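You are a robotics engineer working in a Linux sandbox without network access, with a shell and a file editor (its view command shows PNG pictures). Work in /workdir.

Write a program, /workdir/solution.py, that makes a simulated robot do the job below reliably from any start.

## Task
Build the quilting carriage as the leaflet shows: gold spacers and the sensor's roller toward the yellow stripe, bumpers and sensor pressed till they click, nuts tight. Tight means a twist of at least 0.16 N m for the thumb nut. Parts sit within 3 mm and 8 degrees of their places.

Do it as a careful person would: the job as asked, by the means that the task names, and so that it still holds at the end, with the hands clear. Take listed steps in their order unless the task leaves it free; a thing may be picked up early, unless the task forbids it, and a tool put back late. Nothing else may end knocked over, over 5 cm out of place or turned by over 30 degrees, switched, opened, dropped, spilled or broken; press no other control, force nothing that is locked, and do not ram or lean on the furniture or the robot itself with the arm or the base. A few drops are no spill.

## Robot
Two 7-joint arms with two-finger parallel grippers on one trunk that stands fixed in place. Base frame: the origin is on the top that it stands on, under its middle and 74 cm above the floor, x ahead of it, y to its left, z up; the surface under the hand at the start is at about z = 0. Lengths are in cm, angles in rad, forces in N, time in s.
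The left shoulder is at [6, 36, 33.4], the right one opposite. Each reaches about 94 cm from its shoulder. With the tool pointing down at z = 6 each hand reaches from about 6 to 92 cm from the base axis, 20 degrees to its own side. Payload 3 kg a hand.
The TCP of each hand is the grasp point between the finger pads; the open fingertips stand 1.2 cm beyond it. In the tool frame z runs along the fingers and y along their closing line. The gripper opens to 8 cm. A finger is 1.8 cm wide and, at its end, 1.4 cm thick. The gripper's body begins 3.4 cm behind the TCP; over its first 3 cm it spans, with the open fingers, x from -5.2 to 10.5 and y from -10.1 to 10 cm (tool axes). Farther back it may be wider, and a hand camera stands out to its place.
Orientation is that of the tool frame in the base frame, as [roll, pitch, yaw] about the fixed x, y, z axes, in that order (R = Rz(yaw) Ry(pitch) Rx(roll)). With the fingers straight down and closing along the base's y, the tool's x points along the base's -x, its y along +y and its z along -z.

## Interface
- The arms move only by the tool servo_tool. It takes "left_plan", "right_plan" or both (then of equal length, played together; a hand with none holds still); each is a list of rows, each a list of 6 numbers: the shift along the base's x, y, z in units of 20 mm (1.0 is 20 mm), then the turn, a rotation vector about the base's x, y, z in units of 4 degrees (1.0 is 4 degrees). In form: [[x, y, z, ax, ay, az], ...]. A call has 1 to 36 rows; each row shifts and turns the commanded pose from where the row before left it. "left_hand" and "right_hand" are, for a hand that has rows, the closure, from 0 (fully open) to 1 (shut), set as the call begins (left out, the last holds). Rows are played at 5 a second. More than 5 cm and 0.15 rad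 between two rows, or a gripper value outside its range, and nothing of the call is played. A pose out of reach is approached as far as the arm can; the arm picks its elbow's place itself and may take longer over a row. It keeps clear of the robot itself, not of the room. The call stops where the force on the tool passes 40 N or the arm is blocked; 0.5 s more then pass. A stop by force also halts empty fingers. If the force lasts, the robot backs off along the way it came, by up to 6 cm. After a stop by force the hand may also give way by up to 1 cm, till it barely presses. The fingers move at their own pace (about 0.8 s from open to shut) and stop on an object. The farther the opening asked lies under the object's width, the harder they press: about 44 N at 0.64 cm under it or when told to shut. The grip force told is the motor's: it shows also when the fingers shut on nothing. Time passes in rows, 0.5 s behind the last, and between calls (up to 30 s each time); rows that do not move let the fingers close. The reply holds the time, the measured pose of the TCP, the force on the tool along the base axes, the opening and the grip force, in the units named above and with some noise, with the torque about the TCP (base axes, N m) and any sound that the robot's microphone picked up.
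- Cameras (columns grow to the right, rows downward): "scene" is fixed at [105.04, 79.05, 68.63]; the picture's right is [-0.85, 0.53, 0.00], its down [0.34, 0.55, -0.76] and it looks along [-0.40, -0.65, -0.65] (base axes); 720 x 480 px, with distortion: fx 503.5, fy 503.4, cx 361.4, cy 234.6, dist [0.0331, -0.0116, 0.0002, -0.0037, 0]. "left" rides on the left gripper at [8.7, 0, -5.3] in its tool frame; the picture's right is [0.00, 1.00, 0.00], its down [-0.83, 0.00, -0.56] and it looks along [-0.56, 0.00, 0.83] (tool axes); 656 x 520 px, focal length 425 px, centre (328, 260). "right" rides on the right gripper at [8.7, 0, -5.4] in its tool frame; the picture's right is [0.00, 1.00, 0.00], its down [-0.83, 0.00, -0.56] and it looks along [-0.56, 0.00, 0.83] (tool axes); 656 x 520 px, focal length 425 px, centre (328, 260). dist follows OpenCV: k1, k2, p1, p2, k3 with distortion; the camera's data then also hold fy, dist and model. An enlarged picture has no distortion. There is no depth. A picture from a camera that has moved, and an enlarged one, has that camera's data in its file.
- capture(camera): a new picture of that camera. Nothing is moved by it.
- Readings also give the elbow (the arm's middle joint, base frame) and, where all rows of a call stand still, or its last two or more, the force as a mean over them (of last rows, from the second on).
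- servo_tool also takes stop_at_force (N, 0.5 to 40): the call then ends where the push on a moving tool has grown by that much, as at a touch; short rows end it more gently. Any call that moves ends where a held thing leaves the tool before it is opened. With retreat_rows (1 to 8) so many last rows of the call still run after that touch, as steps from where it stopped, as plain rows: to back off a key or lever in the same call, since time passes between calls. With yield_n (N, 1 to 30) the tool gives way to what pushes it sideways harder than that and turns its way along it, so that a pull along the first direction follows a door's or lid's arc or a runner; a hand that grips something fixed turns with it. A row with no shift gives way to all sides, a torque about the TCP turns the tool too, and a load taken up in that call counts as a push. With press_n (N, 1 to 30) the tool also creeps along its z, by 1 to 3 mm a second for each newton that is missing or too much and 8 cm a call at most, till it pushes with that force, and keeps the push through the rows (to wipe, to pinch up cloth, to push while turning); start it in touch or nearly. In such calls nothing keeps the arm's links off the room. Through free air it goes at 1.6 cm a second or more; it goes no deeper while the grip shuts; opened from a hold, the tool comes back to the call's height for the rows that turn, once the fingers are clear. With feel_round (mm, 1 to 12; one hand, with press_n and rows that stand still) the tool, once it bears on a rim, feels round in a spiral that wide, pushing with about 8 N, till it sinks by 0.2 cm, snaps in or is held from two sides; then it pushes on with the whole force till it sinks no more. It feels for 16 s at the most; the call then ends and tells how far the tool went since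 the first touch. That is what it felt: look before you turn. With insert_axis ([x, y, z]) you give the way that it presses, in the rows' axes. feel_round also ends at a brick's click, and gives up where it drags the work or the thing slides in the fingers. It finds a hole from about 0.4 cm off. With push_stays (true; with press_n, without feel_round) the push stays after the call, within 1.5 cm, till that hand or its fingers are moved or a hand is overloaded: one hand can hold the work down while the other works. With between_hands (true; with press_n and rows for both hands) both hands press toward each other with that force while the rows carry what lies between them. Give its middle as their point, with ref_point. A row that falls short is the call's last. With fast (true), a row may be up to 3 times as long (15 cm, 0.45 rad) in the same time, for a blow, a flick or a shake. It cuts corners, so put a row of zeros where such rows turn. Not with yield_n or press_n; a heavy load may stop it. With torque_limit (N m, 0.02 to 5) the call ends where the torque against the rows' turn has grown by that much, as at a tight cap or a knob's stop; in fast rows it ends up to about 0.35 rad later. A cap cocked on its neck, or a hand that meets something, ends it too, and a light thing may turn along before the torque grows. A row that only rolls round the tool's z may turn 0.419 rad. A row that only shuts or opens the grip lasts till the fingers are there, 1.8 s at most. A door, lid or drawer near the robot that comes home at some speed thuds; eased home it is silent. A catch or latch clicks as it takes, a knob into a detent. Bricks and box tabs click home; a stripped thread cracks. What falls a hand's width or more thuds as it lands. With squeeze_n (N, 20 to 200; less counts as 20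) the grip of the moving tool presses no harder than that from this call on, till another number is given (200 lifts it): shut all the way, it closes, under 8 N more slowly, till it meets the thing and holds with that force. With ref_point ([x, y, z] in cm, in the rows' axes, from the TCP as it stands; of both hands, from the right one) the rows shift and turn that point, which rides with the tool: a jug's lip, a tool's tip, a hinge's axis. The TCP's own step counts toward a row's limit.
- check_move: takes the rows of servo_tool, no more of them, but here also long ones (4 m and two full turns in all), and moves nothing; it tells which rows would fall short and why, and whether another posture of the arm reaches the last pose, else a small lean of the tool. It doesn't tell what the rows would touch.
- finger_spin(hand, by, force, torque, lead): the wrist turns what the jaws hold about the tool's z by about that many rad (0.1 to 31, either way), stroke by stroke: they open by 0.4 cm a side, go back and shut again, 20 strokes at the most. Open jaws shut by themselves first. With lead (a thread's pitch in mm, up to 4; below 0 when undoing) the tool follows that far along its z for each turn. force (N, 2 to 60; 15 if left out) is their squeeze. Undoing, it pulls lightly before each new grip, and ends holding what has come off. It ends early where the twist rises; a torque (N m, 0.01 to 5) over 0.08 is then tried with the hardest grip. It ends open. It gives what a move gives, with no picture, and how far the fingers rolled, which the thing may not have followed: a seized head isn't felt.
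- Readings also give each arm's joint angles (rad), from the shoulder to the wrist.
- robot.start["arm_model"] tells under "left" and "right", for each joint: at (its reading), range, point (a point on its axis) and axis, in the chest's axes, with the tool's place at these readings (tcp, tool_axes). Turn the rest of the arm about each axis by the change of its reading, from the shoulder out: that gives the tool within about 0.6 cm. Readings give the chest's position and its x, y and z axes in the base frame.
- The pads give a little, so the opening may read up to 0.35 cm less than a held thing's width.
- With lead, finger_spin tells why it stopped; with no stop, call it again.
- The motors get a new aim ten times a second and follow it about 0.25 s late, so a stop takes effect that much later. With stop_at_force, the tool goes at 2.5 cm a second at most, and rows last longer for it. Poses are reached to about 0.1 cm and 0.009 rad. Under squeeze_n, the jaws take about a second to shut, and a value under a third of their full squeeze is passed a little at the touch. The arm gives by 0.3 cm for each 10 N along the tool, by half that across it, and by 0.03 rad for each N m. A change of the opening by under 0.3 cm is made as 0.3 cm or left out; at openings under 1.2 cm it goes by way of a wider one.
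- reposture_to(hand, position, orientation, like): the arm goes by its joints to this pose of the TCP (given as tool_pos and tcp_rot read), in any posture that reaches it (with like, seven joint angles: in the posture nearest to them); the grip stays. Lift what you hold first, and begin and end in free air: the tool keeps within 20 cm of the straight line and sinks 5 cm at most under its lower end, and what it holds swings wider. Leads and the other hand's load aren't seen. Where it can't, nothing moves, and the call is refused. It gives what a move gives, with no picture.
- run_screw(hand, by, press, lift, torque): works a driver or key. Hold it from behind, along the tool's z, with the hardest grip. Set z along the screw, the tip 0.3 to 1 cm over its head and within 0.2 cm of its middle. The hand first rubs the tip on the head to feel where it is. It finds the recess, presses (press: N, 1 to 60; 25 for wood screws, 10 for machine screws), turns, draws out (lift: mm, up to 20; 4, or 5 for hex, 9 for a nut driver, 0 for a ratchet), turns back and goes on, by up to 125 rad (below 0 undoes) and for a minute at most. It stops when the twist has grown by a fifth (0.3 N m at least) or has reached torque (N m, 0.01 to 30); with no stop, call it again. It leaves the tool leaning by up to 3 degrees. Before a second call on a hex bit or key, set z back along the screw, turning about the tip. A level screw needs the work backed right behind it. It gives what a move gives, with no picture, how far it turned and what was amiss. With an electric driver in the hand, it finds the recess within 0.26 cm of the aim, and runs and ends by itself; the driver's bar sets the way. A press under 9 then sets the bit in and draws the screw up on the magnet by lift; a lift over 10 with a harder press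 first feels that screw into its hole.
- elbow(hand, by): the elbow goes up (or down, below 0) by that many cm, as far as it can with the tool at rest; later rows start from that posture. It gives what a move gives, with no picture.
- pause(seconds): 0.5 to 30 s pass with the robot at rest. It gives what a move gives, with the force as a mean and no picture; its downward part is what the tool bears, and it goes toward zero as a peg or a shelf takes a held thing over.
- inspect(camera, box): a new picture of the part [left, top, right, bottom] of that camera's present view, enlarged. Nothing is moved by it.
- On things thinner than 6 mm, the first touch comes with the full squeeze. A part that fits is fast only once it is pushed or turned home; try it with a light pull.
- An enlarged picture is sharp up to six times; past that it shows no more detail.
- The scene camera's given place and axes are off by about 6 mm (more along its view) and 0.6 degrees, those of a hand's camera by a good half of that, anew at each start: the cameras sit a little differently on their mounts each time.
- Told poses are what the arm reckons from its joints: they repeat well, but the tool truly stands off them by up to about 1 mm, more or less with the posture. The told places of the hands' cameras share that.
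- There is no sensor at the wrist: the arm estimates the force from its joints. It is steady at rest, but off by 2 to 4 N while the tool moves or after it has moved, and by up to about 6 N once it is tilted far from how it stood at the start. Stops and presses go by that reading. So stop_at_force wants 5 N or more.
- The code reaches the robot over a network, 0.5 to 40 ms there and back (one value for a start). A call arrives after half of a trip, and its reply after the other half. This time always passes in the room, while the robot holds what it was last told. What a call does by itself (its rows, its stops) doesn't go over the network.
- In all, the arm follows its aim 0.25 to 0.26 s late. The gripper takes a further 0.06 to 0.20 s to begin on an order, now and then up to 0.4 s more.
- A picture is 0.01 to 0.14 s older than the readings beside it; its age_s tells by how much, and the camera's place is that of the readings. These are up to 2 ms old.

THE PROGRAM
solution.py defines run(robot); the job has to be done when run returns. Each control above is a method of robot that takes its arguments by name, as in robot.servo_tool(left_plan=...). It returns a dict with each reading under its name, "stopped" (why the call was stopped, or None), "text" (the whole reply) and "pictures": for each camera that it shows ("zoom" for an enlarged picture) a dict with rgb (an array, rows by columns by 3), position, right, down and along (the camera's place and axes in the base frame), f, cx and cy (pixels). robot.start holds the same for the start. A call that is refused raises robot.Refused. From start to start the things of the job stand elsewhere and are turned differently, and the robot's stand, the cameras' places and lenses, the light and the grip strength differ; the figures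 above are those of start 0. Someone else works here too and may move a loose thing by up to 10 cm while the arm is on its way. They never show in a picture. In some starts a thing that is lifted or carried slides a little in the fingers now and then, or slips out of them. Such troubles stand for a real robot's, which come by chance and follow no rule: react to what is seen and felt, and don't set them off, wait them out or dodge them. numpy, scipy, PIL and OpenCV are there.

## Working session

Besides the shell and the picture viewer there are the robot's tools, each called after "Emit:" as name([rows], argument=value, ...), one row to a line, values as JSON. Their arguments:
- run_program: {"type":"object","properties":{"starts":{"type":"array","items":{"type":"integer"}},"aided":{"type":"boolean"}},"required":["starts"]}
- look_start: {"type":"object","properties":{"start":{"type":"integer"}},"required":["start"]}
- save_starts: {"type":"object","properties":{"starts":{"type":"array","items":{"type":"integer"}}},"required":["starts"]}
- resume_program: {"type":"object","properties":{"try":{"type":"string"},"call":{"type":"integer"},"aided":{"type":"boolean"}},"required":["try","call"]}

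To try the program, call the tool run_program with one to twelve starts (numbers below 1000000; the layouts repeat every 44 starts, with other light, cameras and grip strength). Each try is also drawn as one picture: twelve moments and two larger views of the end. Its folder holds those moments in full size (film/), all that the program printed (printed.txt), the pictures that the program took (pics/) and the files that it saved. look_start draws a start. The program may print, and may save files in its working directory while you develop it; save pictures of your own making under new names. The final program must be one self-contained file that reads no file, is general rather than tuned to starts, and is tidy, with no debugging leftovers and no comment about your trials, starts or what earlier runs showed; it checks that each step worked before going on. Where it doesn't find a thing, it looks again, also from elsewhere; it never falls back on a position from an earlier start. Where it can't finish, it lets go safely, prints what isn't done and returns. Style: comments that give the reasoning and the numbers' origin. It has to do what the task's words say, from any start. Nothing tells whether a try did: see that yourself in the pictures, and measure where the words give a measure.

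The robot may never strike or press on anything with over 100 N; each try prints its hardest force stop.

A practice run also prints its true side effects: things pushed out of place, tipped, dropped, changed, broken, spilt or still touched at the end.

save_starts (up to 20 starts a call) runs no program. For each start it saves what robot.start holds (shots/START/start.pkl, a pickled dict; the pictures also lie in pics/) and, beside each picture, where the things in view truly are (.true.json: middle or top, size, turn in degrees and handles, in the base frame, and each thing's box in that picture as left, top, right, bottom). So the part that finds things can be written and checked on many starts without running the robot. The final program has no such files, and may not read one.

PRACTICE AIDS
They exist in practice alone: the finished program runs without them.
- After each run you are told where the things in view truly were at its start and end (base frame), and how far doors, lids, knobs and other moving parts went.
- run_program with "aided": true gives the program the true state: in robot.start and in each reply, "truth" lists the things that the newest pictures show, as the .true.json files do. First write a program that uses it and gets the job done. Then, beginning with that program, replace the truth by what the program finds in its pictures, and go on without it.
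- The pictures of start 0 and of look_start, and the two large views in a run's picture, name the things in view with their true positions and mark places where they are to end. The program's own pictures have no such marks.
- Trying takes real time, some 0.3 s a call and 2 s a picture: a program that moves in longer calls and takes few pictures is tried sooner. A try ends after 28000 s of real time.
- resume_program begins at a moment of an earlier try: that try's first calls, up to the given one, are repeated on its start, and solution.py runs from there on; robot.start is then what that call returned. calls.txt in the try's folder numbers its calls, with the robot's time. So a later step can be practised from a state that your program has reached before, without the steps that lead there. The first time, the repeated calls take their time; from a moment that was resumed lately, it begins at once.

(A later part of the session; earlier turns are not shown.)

```bash
cd /workdir && cat src/l_job.py
```

```text
# ---------------------------------------------------------------- handling the parts

class Blocked(Trouble):
    """There is no room for the fingers."""


class Handler(Rig):
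    """Measures loose parts, picks them up and lays them down."""

    def close_look(self, arm, part, views, reach):
        """Adds a close picture of a part to `views` and locates the part in them: (score, pose)."""
        near = part.pose.p
        views.append(arm.look(near, part.kind.radius + reach + 0.5))
        score, pose = locate(views, part.kind, near, self.world, reach, part.pose if part.located else None)
        log("look", part.kind.name, round(score, 2), pose.p, round(pose.tilt), len(views))
        show(views[-1], [(part.kind.shape, pose)], "look")
        return score, pose

    def examine(self, part):
        """Measures a part, and its close neighbours, since the fingers must pass between them."""
        views = []
        # A clear sighting scores 1.1 to 1.5 and bare ground under 0.6. Steel on its rim needs a second side.
        for needed in (1.05, 0.8, 0.75):
            arm = self.face(part.pose.p, 19, unlike=views)
            score, pose = self.close_look(arm, part, views, 1.6)
            if score > needed or (score < 0.45 and len(views) > 1):
                break
        if score <= needed:
            self.world.parts.remove(part)
            raise Missing(f"no {part.kind.name} where one was expected")
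        part.pose, part.located, part.doubtful = pose, True, False
        for other in self.neighbours(part):
            if not other.located:
                score, found = self.close_look(arm, other, [], 1.6)
                if score > 1.0:
                    other.pose, other.located = found, True

    def neighbours(self, part):
        """The loose parts that leave less than a finger's thickness and its play beside a part, the nearest first."""
        gaps = {other: flat_distance(other.pose.p, part.pose.p) - other.kind.radius - part.kind.radius
                for other in self.world.parts if other is not part and not other.doubtful}
        return sorted((other for other in gaps if gaps[other] < 2.6), key=gaps.get)

    def get_over(self, part, slot):
        """Brings an open hand over a part by the best plan that the arm can follow. Gives that plan."""
        refused = []
        for grip, landing in plans(self.world, part, slot, self.arms):
            sort = (grip.arm, landing is None, grip.rough)
            if refused.count(sort) < 3:
                log("plan", grip.arm.side, grip.stance.p, round(grip.stance.yaw), grip.stance.lean, round(grip.opening, 1), round(grip.room, 2), "ROUGH" * grip.rough, landing and (landing.stance.p, round(landing.stance.yaw), landing.stance.lean, round(grip.tilt(landing.stance.lean)), landing.hole), round(time.time() - T0))
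                if self.go(grip.arm, grip.stance.shifted(5 * UP), grip.opening) and grip.arm.can_follow([grip.stance]):
                    return grip, landing
                refused.append(sort)
        raise Blocked(f"the fingers cannot get at a {part.kind.name}")

    def take(self, part, slot):
        """Picks a part up, with a last look from just above it. Gives the landing planned for it, if any."""
        views = []
        for _ in range(4):
            grip, landing = self.get_over(part, slot)
            arm, before = grip.arm, part.pose
            score, pose = self.close_look(arm, part, views, 0.6)
            if score < 0.6:
                self.world.parts.remove(part)
                raise Missing(f"a {part.kind.name} has been moved")
            # On its rim steel shows little from some sides; then the first measure stands.
            if score > 0.9:
                part.pose = pose
            turned = min(angle_between(part.pose.axis, sign * before.axis) for sign in (1, -1))
            if np.linalg.norm(part.pose.p - before.p) < 0.3 and turned < 7:
                break
        else:
            raise Trouble(f"a {part.kind.name} does not lie still")
        goal = grip.stance.shifted(part.pose.p - before.p)
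        arm.approach(goal, (2.6, 1.9))
        if arm.feel(goal) and arm.pose.p[2] > goal.p[2] + 0.25:
            raise Missing(f"the fingers met something on the way down to a {part.kind.name}")
        if grip.held.p[2] > DEEPEST + 0.1 and part.kind is WASHER:
            arm.feel(goal.shifted(-0.8 * UP), step=0.1)
        self.close_on(grip)
        return landing

    def close_on(self, grip):
        arm, part = grip.arm, grip.part
        planned = grip.held.p[1]
        grip.held = arm.pose.inverse() @ part.pose
        grip.held.p[1] = planned    # the fingers centre it between them
        arm.set_fingers(0)
        # The pads give by up to 0.35 cm; a hexagon may turn from its corners onto its flats.
        least = 1.0 if grip.rough else min(grip.width, part.kind.width) - 0.4
        if not least < arm.gap < grip.width + 0.2:
            raise Missing(f"the fingers did not close on a {part.kind.name}")
        self.grip, arm.holding = grip, True
        arm.move([arm.stance.shifted(1.2 * UP)], shift=0.4)
        arm.move([arm.stance.shifted(2.5 * UP)], shift=1.2)

    def check_grip(self, view):
        """Measures how the part sits in the fingers, for it may have slid."""
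        grip, shape, tool = self.grip, self.grip.part.kind.shape, view.tool
        support, pose = best_fit(view, shape, [tool @ grip.held], (0.1, 0.06, 0.04, 1, 3, 3), frame=tool.R)
        starts = [tool @ Pose(grip.held.p + (x, 0, z), spin([0, np.radians(pitch), 0]) @ grip.held.R)
                  for x in (-0.3, 0, 0.3) for z in (-0.25, 0, 0.25, 0.5) for pitch in (-15, 0, 15)]
        slid = best_fit(view, shape, starts, (0.2, 0.06, 0.2, 2, 8, 3), frame=tool.R)
        log("grip", round(support, 2), (tool.inverse() @ pose).p - grip.held.p, round(angle_between(pose.axis, (tool @ grip.held).axis), 1), "alt", round(slid[0], 2), (tool.inverse() @ slid[1]).p - grip.held.p, round(angle_between(slid[1].axis, (tool @ grip.held).axis), 1))
        # One picture tells little about the distance, so a slide is believed only if it fits clearly better.
        if slid[0] > support + 0.15:
            support, pose = slid
        if support < 0.45:
            raise Trouble(f"a {grip.part.kind.name} cannot be made out in the fingers")
        grip.held = tool.inverse() @ pose

    def sight(self, mark, pose):
        """One picture of the held part and of a stud's tip or a hole under it. Gives where that is."""
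        arm = self.grip.arm
        view = arm.look((arm.pose(self.grip.held.p) + pose.p) / 2, 3.8)
        self.check_grip(view)
        starts = [pose.shifted([x, y, 0]) for x, y in itertools.product((0, -0.25, 0.25, -0.5, 0.5), repeat=2)]
        support, found = best_fit(view, mark, starts, (0.3, 0.3, 0.01, 0.01, 0.01, 0.01))
        log("sight", round(support, 2), found.p - pose.p)
        show(view, [(self.grip.part.kind.shape, arm.pose @ self.grip.held), (mark, found)], "sight")
        if support < 0.5:
            raise Missing("a stud or hole is not where it was")
        return found.p

    def let_go(self, rest):
        """Opens the fingers just clear of the part and lifts them off."""
        grip, self.grip = self.grip, None
        grip.part.pose = rest
        grip.arm.lift_off(grip.width + 0.9)

    def stand_in_hole(self, landing):
        """Feels a bumper's stem into a hole of the holder board."""
        grip, arm = self.grip, self.grip.arm
        seen = self.sight(holes_shape(0.475), Pose(landing.hole))
        if grip.tilt(landing.stance.lean) > 25:
            raise Trouble("a bumper has turned in the fingers")
        # The camera looks almost level here and cannot tell the range. So the board's known place
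        # gives the first guess along the line of sight, and the stem tries nearer and farther.
        ray = unit(seen - arm.pose(CAMERA_AT))
        hole = seen + ray * ((landing.hole - seen) @ ray)
        for farther in (0, 0.25, -0.25, 0.5, -0.5):
            goal = Stance.placing(grip.held(STEM_TIP), hole + farther * unit(ray * [1, 1, 0]), landing.stance.yaw, landing.stance.lean)
            arm.approach(goal, (1.0, 0.55, 0.25))
            if not arm.feel(goal.shifted(-0.5 * UP), step=0.15) or arm.pose.p[2] < goal.p[2] - 0.25:
                return log("stem", farther, hole - landing.hole)
            arm.move([arm.stance.shifted(0.6 * UP)])
        raise Trouble("a bumper's stem missed the holder's hole")

    def set_down(self, landing):
        arm, goal = self.grip.arm, landing.stance
        if not self.go(arm, goal.shifted(3 * UP)):
            self.world.bumps.append([*landing.rest.p[:2], 2.0, 0.0])
            raise Trouble("there is no way to the place for setting a part down")
        if landing.hole is not None:
            self.stand_in_hole(landing)
        else:
            arm.move([goal.shifted(2 * UP)])
            # A part that has slid in the fingers touches up to 0.5 cm early; more than that is something in the way.
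            if arm.feel(goal, step=0.25) and arm.pose.p[2] > goal.p[2] + 0.8:
                self.world.bumps.append([*landing.rest.p[:2], 4.0, 3.0])
                raise Missing("the place for setting a part down is taken")
        self.let_go(landing.rest)

    def put_away(self):
        """Lays down what is held, as level as the hand can: in a free place, or else where it came from."""
        grip = self.grip
        lean = min(range(-30, 41, 10), key=lambda lean: abs(lean) if grip.part.kind is BUMPER or grip.rough else grip.tilt(lean))
        for landing in list(itertools.islice(flat_landings(self.world, grip, lean), 1)) + [Landing(grip.stance, grip.origin)]:
            try:
                return self.set_down(landing)
            except Trouble:
                if not grip.arm.holding:
                    raise
                grip.arm.move([grip.arm.stance.shifted(3 * UP)])
        raise Trouble(f"there is no place to lay a {grip.part.kind.name} down")

    def make_room(self, part):
        """Takes a neighbour out of the way of a part that the fingers cannot get at."""
        for other in self.neighbours(part):
            try:
                self.examine(other)
                return self.set_down(self.take(other, None))
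            except Blocked:
                continue
        raise Blocked(f"the fingers cannot get at a {part.kind.name}")

    def choose(self, slot):
        """The handiest part for a slot; the table is looked over anew if there is none."""
        for fresh in (False, True):
            if fresh:
                self.survey()
            parts = [part for part in self.world.parts if part.kind is slot.kind and (fresh or not part.doubtful)]
            if parts:
                return min(parts, key=lambda part: self.failures_near(part) + 1.5 * part.doubtful + 2 * max(0, 0.6 - part.score)
                           - 0.5 * part.located + flat_distance(part.pose.p, slot.pose(self.world).p) / 60)
        raise Trouble(f"no {slot.kind.name} is to be seen")

    def failures_near(self, part):
        return sum(flat_distance(point, part.pose.p) < 2 for point in self.failures)

    def fetch(self, slot):
        """Gets a part into the fingers, level and ready for its slot; it is laid down anew as often as that takes."""
        part = self.choose(slot)
        try:
            for _ in range(6):
                self.examine(part)
                try:
                    landing = self.take(part, slot)
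                except Blocked:
                    self.make_room(part)
                    continue
                if landing is None:
                    return
                self.set_down(landing)
            raise Trouble(f"a {slot.kind.name} would not lie level")
        except Trouble:
            self.failures.append(part.pose.p)
            raise


# ---------------------------------------------------------------- building

THREAD = 37.0    # rad from where a nut takes to where it seats: 0.73 cm
TORQUE = 0.28    # N m: the task's 0.16 and the 0.1 by which the wrist's reading may be off; the plate turns along at 0.45


class Job(Handler):
    def __init__(self, robot):
        super().__init__(robot)
        self.placed = None    # the grip by which a part was brought to the slot in work, till it has been checked there

    def mount(self, slot):
        """Fits the held part and lets go of it."""
        grip, arm, kind, world = self.grip, self.grip.arm, slot.kind, self.world
        stance, low = mounting_stance(world, grip, slot), np.array([0, 0, -kind.below])
        mark = world.plate.pose @ Pose([*slot.at, slot.entry])
        # The camera looks under the part at about 45 degrees, so that hovers a good radius over the mark.
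        hover = 2.5 if kind is SENSOR else max(2.0, kind.radius + 0.8)
        if stance is None or not self.go(arm, Stance.placing(grip.held(low), mark.p + hover * UP, stance.yaw)):
            raise Trouble(f"there is no way to the place of the {slot}")
        self.placed = grip if slot.on_stud else None    # if it slips out from here on, it may fall onto its stud
        point = self.sight(slot.mark, mark)
        if grip.tilt() > (4 if kind is NUT else 12):
            raise Trouble(f"a {kind.name} has turned in the fingers")
        lean = -grip.pitch() if grip.tilt() > 3 and kind is not NUT else 0
        yaw = stance.yaw + (wrap(mark.yaw - (arm.pose @ grip.held).yaw) if kind is SENSOR else 0)
        entry = Stance.placing(grip.held(low), point, yaw, lean)
        seated = entry.shifted((slot.seat - slot.entry + kind.shoulder - kind.below) * UP)
        arm.sounds = ""
        arm.approach(entry, (1.0, 0.55, 0.25))
        if kind is NUT:
            if not arm.feel(entry.shifted(-0.8 * UP), step=0.15) or arm.pose.p[2] > entry.p[2] + 0.2:
                raise Missing("a thumb nut did not come to rest on its stud")
            log("nut touch", arm.pose.p - entry.p)
            self.grip, arm.holding = None, False
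            arm.move([arm.stance.at_height(arm.pose.p[2] - 0.06)])    # 2 N of the arm's give, for the thread to take
            return self.screw_down(arm, np.r_[point[:2], seated.p[2]], THREAD)
        self.slide_in(entry, min(0.9, entry.p[2] - seated.p[2] - 0.25))
        if slot.on_stud:
            arm.feel(arm.stance.at_height(release_height(grip, slot)))
        else:
            self.press_home(seated)
        self.placed = grip
        self.let_go(slot.pose(world))

    def slide_in(self, entry, depth):
        """Lowers the part into its hole or onto its stud, feeling round if it lands on the rim."""
        arm = self.grip.arm
        # Chamfers pull the part in from 1.5 mm off, which takes about 10 N against the arm's give.
        if arm.feel(entry.shifted(-depth * UP), 12, step=0.15) and arm.pose.p[2] > entry.p[2] - 0.3:
            arm.play([arm.aim] * 3, press_n=8, feel_round=4)
            log("ROUND", short(arm.reply)[0])
            arm.take_stock()
            if arm.pose.p[2] > entry.p[2] - 0.3:
                raise Trouble(f"a {self.grip.part.kind.name} did not find its place")

    def press_home(self, seated):
        """Presses till the catch snaps. The arm gives 0.3 cm for each 10 N, so the aim lies under the seat."""
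        arm = self.grip.arm
        for force in (30, 38):
            arm.feel(arm.stance.at_height(seated.p[2] - 1.9), force, step=0.15)
            if "snap" in arm.sounds or "click" in arm.sounds:
                break
        else:
            raise Trouble(f"the {self.grip.part.kind.name} did not click")
        if not arm.reply["stopped"]:
            arm.move([arm.stance.at_height(arm.pose.p[2] + 0.1)])

    def screw_down(self, arm, seat, way):
        """Runs the nut between the fingers down about `way` rad, tightens it and lifts off. `seat` is the TCP's last place."""
        turned, was_tight = 0.0, False
        while turned < THREAD + 15:
            rolled, tight = arm.spin(2.0 if was_tight else 10.0, TORQUE)
            turned += max(rolled, 2.0)
            # The torque is only an estimate, so it has to be met twice running, and not before the thread is used up.
            if tight and was_tight and rolled < 1.5 and turned > way - 4:
                log("TIGHT", turned)
                return arm.lift_off(NUT.width + 0.9)
            was_tight = tight
            # The hand wanders by about 0.5 mm a stroke and would drag the loose plate along.
            arm.move([Stance([*seat[:2], max(seat[2], arm.pose.p[2])], arm.stance.yaw)], NUT.width + 0.9)
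        raise Trouble("a thumb nut does not get tight")

    def come_back(self, slot):
        """Returns over a part that was left on its stud when something went wrong. A nut is screwed on from there."""
        self.check_plate()
        arm, seat = self.placed.arm, slot.pose(self.world).p + DEPTHS[slot.kind] * UP
        stance = Stance(seat + 0.4 * UP, arm.middle_yaw(seat) + 45 * arm.sign)
        if not self.go(arm, stance.shifted(5 * UP), slot.kind.width + 1.4):
            raise Trouble(f"there is no way to the place of the {slot}")
        if slot.kind is NUT:
            if not arm.feel(stance):
                arm.set_fingers(0)
            if abs(arm.gap - NUT.width) > 0.4:
                self.placed = None
                raise Missing("a thumb nut has come off its stud")
            self.screw_down(arm, seat, 0)

    def check_seat(self, slot):
        """Looks whether the part just let go sits in its place, and whether the plate has moved."""
        world, kind, seated = self.world, slot.kind, slot.pose(self.world)
        arm, part = self.placed.arm, self.placed.part
        view = arm.look(seated.p, 3.4)
        edges, flat = EdgeSearch(view, seated.p, 1.2), (0.3, 0.3, 0.01, 1, 1, 10)
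        starts = [edges.slide(kind.shape, seated @ Pose(R=turn_z(turn)))[1] for turn in ((0, 15, 30, 45) if kind is GOLD else (0,))]
        support, pose = best_fit(view, kind.shape, starts + [seated], flat)
        log("VERIFY", slot, round(support, 2), pose.p - seated.p, round(pose.tilt, 1), round(wrap(pose.yaw - seated.yaw)))
        show(view, [(kind.shape, pose)], "verify")
        if slot.on_stud:    # what has clicked sits
            # Seen aslant, a part that hangs too high seems to lie beside the stud's tip, or a nut beside its wheel.
            shape, z = (WHEEL.shape, 3.0) if kind is NUT else (STUD, STUD_TOP)
            starts = [Pose([pose.p[0] + x, pose.p[1] + y, z]) for x, y in itertools.product((0, -0.3, 0.3), repeat=2)]
            seen, axis = best_fit(view, shape, starts, flat)
            log("axis", round(seen, 2), round(flat_distance(axis.p, pose.p), 2))
            if support < 0.5 or flat_distance(axis.p, pose.p) > 0.25:
                # A nut may be on its thread, so it must not be pulled. Anything else counts as loose again.
                self.placed = self.placed if kind is NUT else None
                raise Missing(f"the {slot} does not sit right")
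        part.pose, self.placed = seated, None
        world.parts = [other for other in world.parts if other is not part]
        world.fitted.append(part)
        self.plate_moved = kind is NUT or flat_distance(pose.p, seated.p) > 0.35

    def recover(self, trouble):
        """Gets the hands empty and clear after a step went wrong, and looks round again if things have moved."""
        if self.grip is not None and not self.grip.arm.holding:
            self.grip = None
        for arm in self.arms:
            if arm.pose.p[2] < 8.5:
                if not arm.holding:
                    arm.set_fingers(max(arm.opening, min(arm.gap + 1, FULL_GAP)))
                arm.move([arm.stance.at_height(9)], shift=1)
        if self.grip is not None:
            self.placed = None
            self.put_away()
        if isinstance(trouble, Missing) and self.placed is None:
            self.check_plate()
            self.survey()

    def insist(self, step, tries):
        """Does a step, recovering from what goes wrong in it or in the recovery itself. Tells whether it was done."""
        trouble = None
        for _ in range(tries):
            try:
                if trouble is not None:
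                    self.recover(trouble)
                step()
                return True
            except (Trouble, self.robot.Refused) as new:
                log("TROUBLE", new)
                print(f"trouble: {new}")
                trouble = new
        return False

    def fit(self, slot):
        log("=====", slot, self.arms[0].reply["time_s"], round(time.time() - T0))
        if self.placed is None:
            if self.plate_moved:
                self.check_plate()
            self.fetch(slot)
            self.mount(slot)
        else:
            self.come_back(slot)
        self.check_seat(slot)

    def withdraw(self):
        """Leaves the hands empty and clear of the work."""
        self.recover(None)
        for arm in self.arms if self.world else ():
            self.park(arm)

    def build(self):
        """Works through the leaflet as far as it gets. Gives the slots that stay empty."""
        left, right = self.arms
        todo = leaflet_order()
        if all(self.insist(step, 3) for step in (self.find_plate, lambda: self.calibrate(right), lambda: self.calibrate(left), self.survey)):
            while todo and self.insist(lambda: self.fit(todo[0]), 8):
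                todo.pop(0)
        if not self.insist(self.withdraw, 3):
            print("the hands could not be taken clear")
        log("GIVEUP" if todo else "DONE", round(time.time() - T0))
        return todo


def run(robot):
    todo = Job(robot).build()
    print("not done: " + "; ".join(map(str, todo)) if todo else "the carriage is built")
```

```bash
cd /workdir && cat src/a_head.py src/a_log.py src/e_arm.py
```

```text
"""Builds the quilting carriage in the leaflet's order: sensor, bumpers, spacers, wheels, washers, nuts.

Parts are found by colour in pictures from the hand cameras, and located by fitting their known
outlines to the edges in enlarged pictures. Every grasp and every fit is checked by sight or feel.
Lengths are in cm, angles in degrees unless a name says otherwise, forces in N.
"""
import itertools

import cv2
import numpy as np
from scipy.optimize import least_squares
from scipy.spatial.transform import Rotation

UP = np.array([0.0, 0.0, 1.0])


def unit(v):
    return v / np.maximum(np.linalg.norm(v, axis=-1, keepdims=True), 1e-12)


def spin(vector):
    """Rotation matrix of a rotation vector in rad."""
    return cv2.Rodrigues(np.asarray(vector, float))[0]


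def turn_z(degrees):
    return spin(np.radians(degrees) * UP)


def heading(degrees):
    return np.array([np.cos(np.radians(degrees)), np.sin(np.radians(degrees)), 0.0])


def bearing(v):
    return np.degrees(np.arctan2(v[1], v[0]))


def wrap(degrees):
    return (degrees + 180) % 360 - 180


def angle_between(a, b):
    return np.degrees(np.arccos(np.clip(unit(a) @ unit(b), -1, 1)))


def flat_distance(a, b):
    return np.hypot(a[0] - b[0], a[1] - b[1])


class Pose:
    """A rigid placement: position p and rotation matrix R."""

    def __init__(self, p=(0, 0, 0), R=None):
        self.p = np.array(p, float)
        self.R = np.eye(3) if R is None else np.array(R, float)

    def __call__(self, points):
        return np.asarray(points, float) @ self.R.T + self.p

    def __matmul__(self, other):
        return Pose(self(other.p), self.R @ other.R)

    def local(self, points):
        return (np.asarray(points, float) - self.p) @ self.R

    def inverse(self):
        return Pose(-self.p @ self.R, self.R.T)

    def shifted(self, by):
        return Pose(self.p + by, self.R)

    @property
    def axis(self):
        return self.R[:, 2]

    @property
    def yaw(self):
        return bearing(self.R[:, 0])

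    @property
    def tilt(self):
        return angle_between(self.axis, UP)


import time
T0=time.time(); np.set_printoptions(suppress=True,precision=2,linewidth=200)
def log(*a):
    with open("log.txt", "a") as f:
        print(*a, file=f)
N=[0]
def show(v,items,name):
    im=v.rgb.copy()
    for shape,pose in items:
        e=shape.outline(pose.local(v.camera.p)); P=pose(e[:,:3]); P=P[v.shows(P)]
        for u in v.project(P): cv2.circle(im,tuple((u*4).astype(int)),4,(0,255,255),-1,shift=2)
    N[0]+=1; cv2.imwrite(f'v{N[0]:03d}_{name}.jpg',im[...,::-1]); log(f'    [v{N[0]:03d}]')
def short(r):
    skip=('right_','chest','left_','right j','left j','time_s')
    return [l for l in r['text'].split('\n') if not l.startswith(skip)],[k for k in r if not k.startswith(('left','right','chest','text','pictures','time'))]


# ---------------------------------------------------------------- the arms

CAMERA_AT = np.array([8.7, 0, -5.3])         # the hand camera in the tool frame
CAMERA_LOOKS = np.array([-0.562, 0, 0.827])
TIP = 1.3                                    # the fingertips touch down this far beyond the TCP
FULL_GAP = 8.0


class Trouble(Exception):
    """A step went wrong in a way that looking again and trying anew may mend."""


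class Missing(Trouble):
    """A thing is not where it was believed to be."""


class Stance:
    """A tool pose with the closing line level.

    At yaw 0 the camera is on the robot's side of the hand and looks ahead. `lean` tips the hand
    about the closing line; above 0 it lifts the camera.
    """

    def __init__(self, p, yaw, lean=0.0):
        self.p, self.yaw, self.lean = np.array(p, float), float(yaw), float(lean)
        self.R = turn_z(yaw) @ spin([0, np.radians(lean), 0]) @ np.diag([-1.0, 1, -1])

    @property
    def pose(self):
        return Pose(self.p, self.R)

    def shifted(self, by):
        return Stance(self.p + by, self.yaw, self.lean)

    def at_height(self, z):
        return Stance([self.p[0], self.p[1], z], self.yaw, self.lean)

    def toward(self, other, share):
        return Stance(self.p + share * (other.p - self.p), self.yaw + share * (other.yaw - self.yaw),
                      self.lean + share * (other.lean - self.lean))

    @staticmethod
    def placing(in_tool, point, yaw, lean=0.0):
        """The stance that brings a point of the tool frame to a point of the world."""
        return Stance(point - Stance(point, yaw, lean).R @ in_tool, yaw, lean)


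def steps_along(stances, shift=3.0, turn=7.0):
    """Cuts a path into steps; the defaults stay under a row's limits of 5 cm and 0.15 rad."""
    steps = []
    for a, b in zip(stances, stances[1:]):
        need = max(np.linalg.norm(b.p - a.p) / shift, np.hypot(b.yaw - a.yaw, b.lean - a.lean) / turn)
        n = int(np.ceil(need - 1e-6))
        steps += [a.toward(b, (k + 1) / n) for k in range(n)]
    return steps


def rows_through(poses):
    """servo_tool rows (20 mm and 4 degrees a unit) from each pose to the next."""
    return [[*map(float, (b.p - a.p) / 2), *map(float, Rotation.from_matrix(b.R @ a.R.T).as_rotvec(degrees=True) / 4)]
            for a, b in zip(poses, poses[1:])]


class Arm:
    def __init__(self, robot, side):
        self.robot, self.side = robot, side
        self.sign = 1 if side == "left" else -1
        self.shoulder = np.array(robot.start["chest position"]) + robot.start["arm_model"][side]["point"][0]
        self.correction = Pose()     # from the camera's told pose to its true one
        self.bias = np.zeros(3)      # from the told position to the true one
        self.read(robot.start)
        self.aim = self.stance = None    # where the next rows start from, and the stance last asked for
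        self.take_stock()
        self.wide = robot.start["pictures"].get(side) or robot.capture(camera=side)["pictures"][side]
        self.mount = self.pose.inverse() @ View(self.wide).told
        self.mat = None              # the mat's colour in this camera, for close pictures that show none of it
        self.opening = self.gap
        self.parked = self.holding = False
        self.sounds = ""             # heard since this was last cleared

    def read(self, reply):
        self.reply = reply
        turned = Rotation.from_euler("xyz", reply[self.side + "_tcp_rot"]).as_matrix()
        self.pose = Pose(reply[self.side + "_tool_pos"] + self.bias, turned)
        self.gap = reply[self.side + "_finger_gap"]
        self.joints, self.elbow = reply[self.side + "_joint angles"], reply[self.side + "_elbow"]

    def middle_yaw(self, p):
        """The yaw in the middle of the last joint's range: 45 degrees inward of the arm."""
        return bearing(p - self.shoulder) - 45 * self.sign

    def unwound(self, p, yaw):
        """The same yaw, as the last joint gets there."""
        return self.middle_yaw(p) + wrap(yaw - self.middle_yaw(p))

    def wrist(self, stance):
        """The wrist's centre: 20.7 cm up the tool and 8.8 cm off its axis (arm_model), toward the shoulder."""
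        z = stance.R[:, 2]
        on_axis = stance.p - 20.7 * z
        back = self.shoulder - on_axis
        return on_axis + 8.8 * unit(back - (back @ z) * z)

    def links(self, stance):
        """Points from the wrist to the elbow (the fifth) and up the upper arm; the links are 39.3 and 32.7 cm long."""
        wrist = self.wrist(stance)
        span = np.linalg.norm(self.shoulder - wrist)
        back = (self.shoulder - wrist) / span
        cosine = np.clip((39.3 ** 2 + span ** 2 - 32.7 ** 2) / (2 * 39.3 * span), -1, 1)
        elbow = wrist + 39.3 * (cosine * back + np.sqrt(1 - cosine ** 2) * unit(UP - back[2] * back))
        return np.vstack([np.linspace(wrist, elbow, 5), np.linspace(elbow, self.shoulder, 5)[1:-1]])

    @property
    def sag(self):
        """How far the elbow is under the top of its circle, where `links` takes it to be."""
        return self.links(self.stance)[4, 2] - self.elbow[2]

    def lift_elbow(self):
        self.read(self.robot.elbow(hand=self.side, by=float(self.sag)))
        self.aim = self.pose
        log("ELBOW", self.side, self.sag, self.joints)

    def unwind(self):
        """Goes to the same pose with the third and fifth joints at 0, which puts the elbow on top."""
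        out = np.radians(bearing(self.pose.p - self.shoulder))
        like = [-self.sign * out, 0.1, 0, 2.0, 0, 1.1, self.sign * (np.radians(self.stance.yaw) - out)]
        try:
            self.read(self.robot.reposture_to(hand=self.side, position=self.reply[self.side + "_tool_pos"],
                                              orientation=self.reply[self.side + "_tcp_rot"], like=[float(q) for q in like]))
        except self.robot.Refused as refusal:
            print(f"the {self.side} arm keeps its posture: {refusal}")
        self.take_stock()
        log("UNWIND", self.side, self.sag, self.joints, self.reply["time_s"])

    def slack(self, stance):
        """How far (cm) a stance is from the ends of the arm's reach; 10 degrees of the last joint count as 1 cm."""
        stretch = np.linalg.norm(self.wrist(stance) - self.shoulder)    # the links fold from 20 to 71.9 cm
        twist = stance.yaw - self.middle_yaw(stance.p)                  # the joint turns 164 degrees either way
        # check_move keeps the hand's axis about 20 cm from the other arm's foot and 13 cm from the mast between them.
        keep_off = min(flat_distance(point, centre) - radius for point in (stance.p, stance.pose(-20 * UP))
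                       for centre, radius in ((self.shoulder * [1, -1, 1], 20), ((0, 0), 13)))
        return min(71.0 - stretch, stretch - 21.0, (152 - abs(twist)) / 10, keep_off)

    def can_follow(self, stances):
        """Asks the robot whether the arm gets through these stances from where it is."""
        steps = steps_along([self.stance] + stances, shift=15, turn=45)
        if not steps:
            return True
        try:
            reply = self.robot.check_move(**{self.side + "_plan": rows_through([self.aim] + [s.pose for s in steps])})
        except self.robot.Refused:
            return False
        return "would fall short" not in reply["text"]

    def play(self, poses, opening=None, **options):
        """One servo_tool call through these poses."""
        if opening is not None:
            self.opening, self.holding = opening, False
            options[self.side + "_hand"] = float(np.clip(1 - opening / FULL_GAP, 0, 1))
        self.parked = False
        rows = rows_through([self.aim] + poses)
        self.read(self.robot.servo_tool(**{self.side + "_plan": rows}, **options))
        self.aim = poses[-1]
        self.sounds += str(self.reply.get("heard", ""))
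        log("  ", self.side[0], len(rows), {k: v for k, v in options.items() if "hand" not in k} or "", self.pose.p.round(2), "miss", (self.pose.p - self.aim.p).round(2), "gap", self.gap, "q3", round(self.joints[2], 1), "sag", round(self.links(Stance(self.pose.p, bearing(self.pose.R[:, 1]) - 90, np.degrees(np.arcsin(-self.pose.axis @ heading(bearing(self.pose.R[:, 1]) - 90)))))[4, 2] - self.elbow[2]), (self.reply["stopped"] or "")[:75], self.reply.get("heard", ""))
        if self.holding and (self.gap < 0.8 or "left the tool" in (self.reply["stopped"] or "")):    # no part is that thin
            self.holding = False
            self.take_stock()
            raise Missing("a part slipped out of the fingers")

    def take_stock(self):
        """Takes the measured pose for the commanded one, after a call that ended where the robot chose."""
        yaw = bearing(self.pose.R[:, 1]) - 90
        lean = np.degrees(np.arcsin(-self.pose.axis @ heading(yaw)))
        self.aim, self.stance = self.pose, Stance(self.pose.p, self.unwound(self.pose.p, yaw), lean)

    def move(self, stances, opening=None, shift=3.0, turn=7.0):
        """Goes through free air. Rows are relative, so each move starts from the measured pose."""
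        steps, second_try = steps_along([self.stance] + stances, shift, turn) + stances[-1:], False
        while steps:
            batch, steps = steps[:36], steps[36:]
            self.play([s.pose for s in batch], opening)
            short = np.linalg.norm(self.pose.p - self.aim.p)
            self.aim, self.stance = self.pose, batch[-1]
            if self.reply["stopped"] or short > 0.5:
                self.take_stock()
                if self.reply["stopped"] or second_try or short > 2.5:
                    raise Trouble(f"the {self.side} arm fell short: {self.reply['stopped'] or 'out of reach'}")
                steps, second_try = steps_along([self.stance, batch[-1]], shift, turn) + steps, True

    def approach(self, goal, heights):
        """Comes down over a stance in stages.

        The joints stick by about 1 mm, on the side that they came from. While they keep turning
        the same way that lag stays the same, and each stage takes out what the last one left.
        """
        for height in heights:
            self.move([goal.shifted(height * UP)], shift=1.2)

    def feel(self, goal, force=6.0, step=0.4):
        """Goes straight to a stance but stops at a touch; short steps touch gently. Tells whether it touched."""
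        start = self.stance
        steps = steps_along([start, goal], max(step, np.linalg.norm(goal.p - start.p) / 35))
        self.play([s.pose for s in steps] + [goal.pose], stop_at_force=force)
        self.stance = goal
        if self.reply["stopped"]:
            self.take_stock()
            self.stance = Stance(self.pose.p, goal.yaw, goal.lean)
        return bool(self.reply["stopped"])

    def set_fingers(self, opening):
        """A row that only works the fingers lasts till they are there."""
        self.play([self.aim], opening)

    def lift_off(self, opening):
        self.set_fingers(opening)
        self.move([self.stance.shifted(1.5 * UP)], shift=0.5)
        self.move([self.stance.shifted(3.5 * UP)])

    def spin(self, by, torque):
        """Turns a nut down its thread by so many rad. Gives how far the fingers went and whether it bore the torque."""
        self.read(self.robot.finger_spin(hand=self.side, by=by, lead=10 * PITCH, torque=torque))
        self.take_stock()
        log("spin", by, torque, self.pose.p, round(self.stance.yaw), self.gap, short(self.reply), self.reply["stopped"], self.reply["time_s"], round(time.time() - T0))
        return self.reply["fingers rolled"], "torque asked for" in self.reply["text"]

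    def look(self, point=None, half=None):
        """A picture; with a point, enlarged to `half` cm round it."""
        if point is None:
            picture = self.robot.capture(camera=self.side)["pictures"][self.side]
        else:
            wide = self.wide
            size = np.array(wide["rgb"].shape[1::-1], float)
            c = (self.pose @ self.mount).local(point)
            middle = np.array([wide["cx"], wide["cy"]]) + wide["f"] * c[:2] / c[2]
            box = size * np.clip(2 * half * wide["f"] / c[2] / size[1], 1 / 6, 0.95)    # sharp up to six times
            corner = np.clip(middle - box / 2, 0, size - box)
            picture = self.robot.inspect(camera=self.side, box=[int(v) for v in (*corner, *(corner + box))])["pictures"]["zoom"]
        return View({**picture, "position": picture["position"] + self.bias}, self.correction, self.pose, self.gap,
                    None if point is None else self.mat)
```

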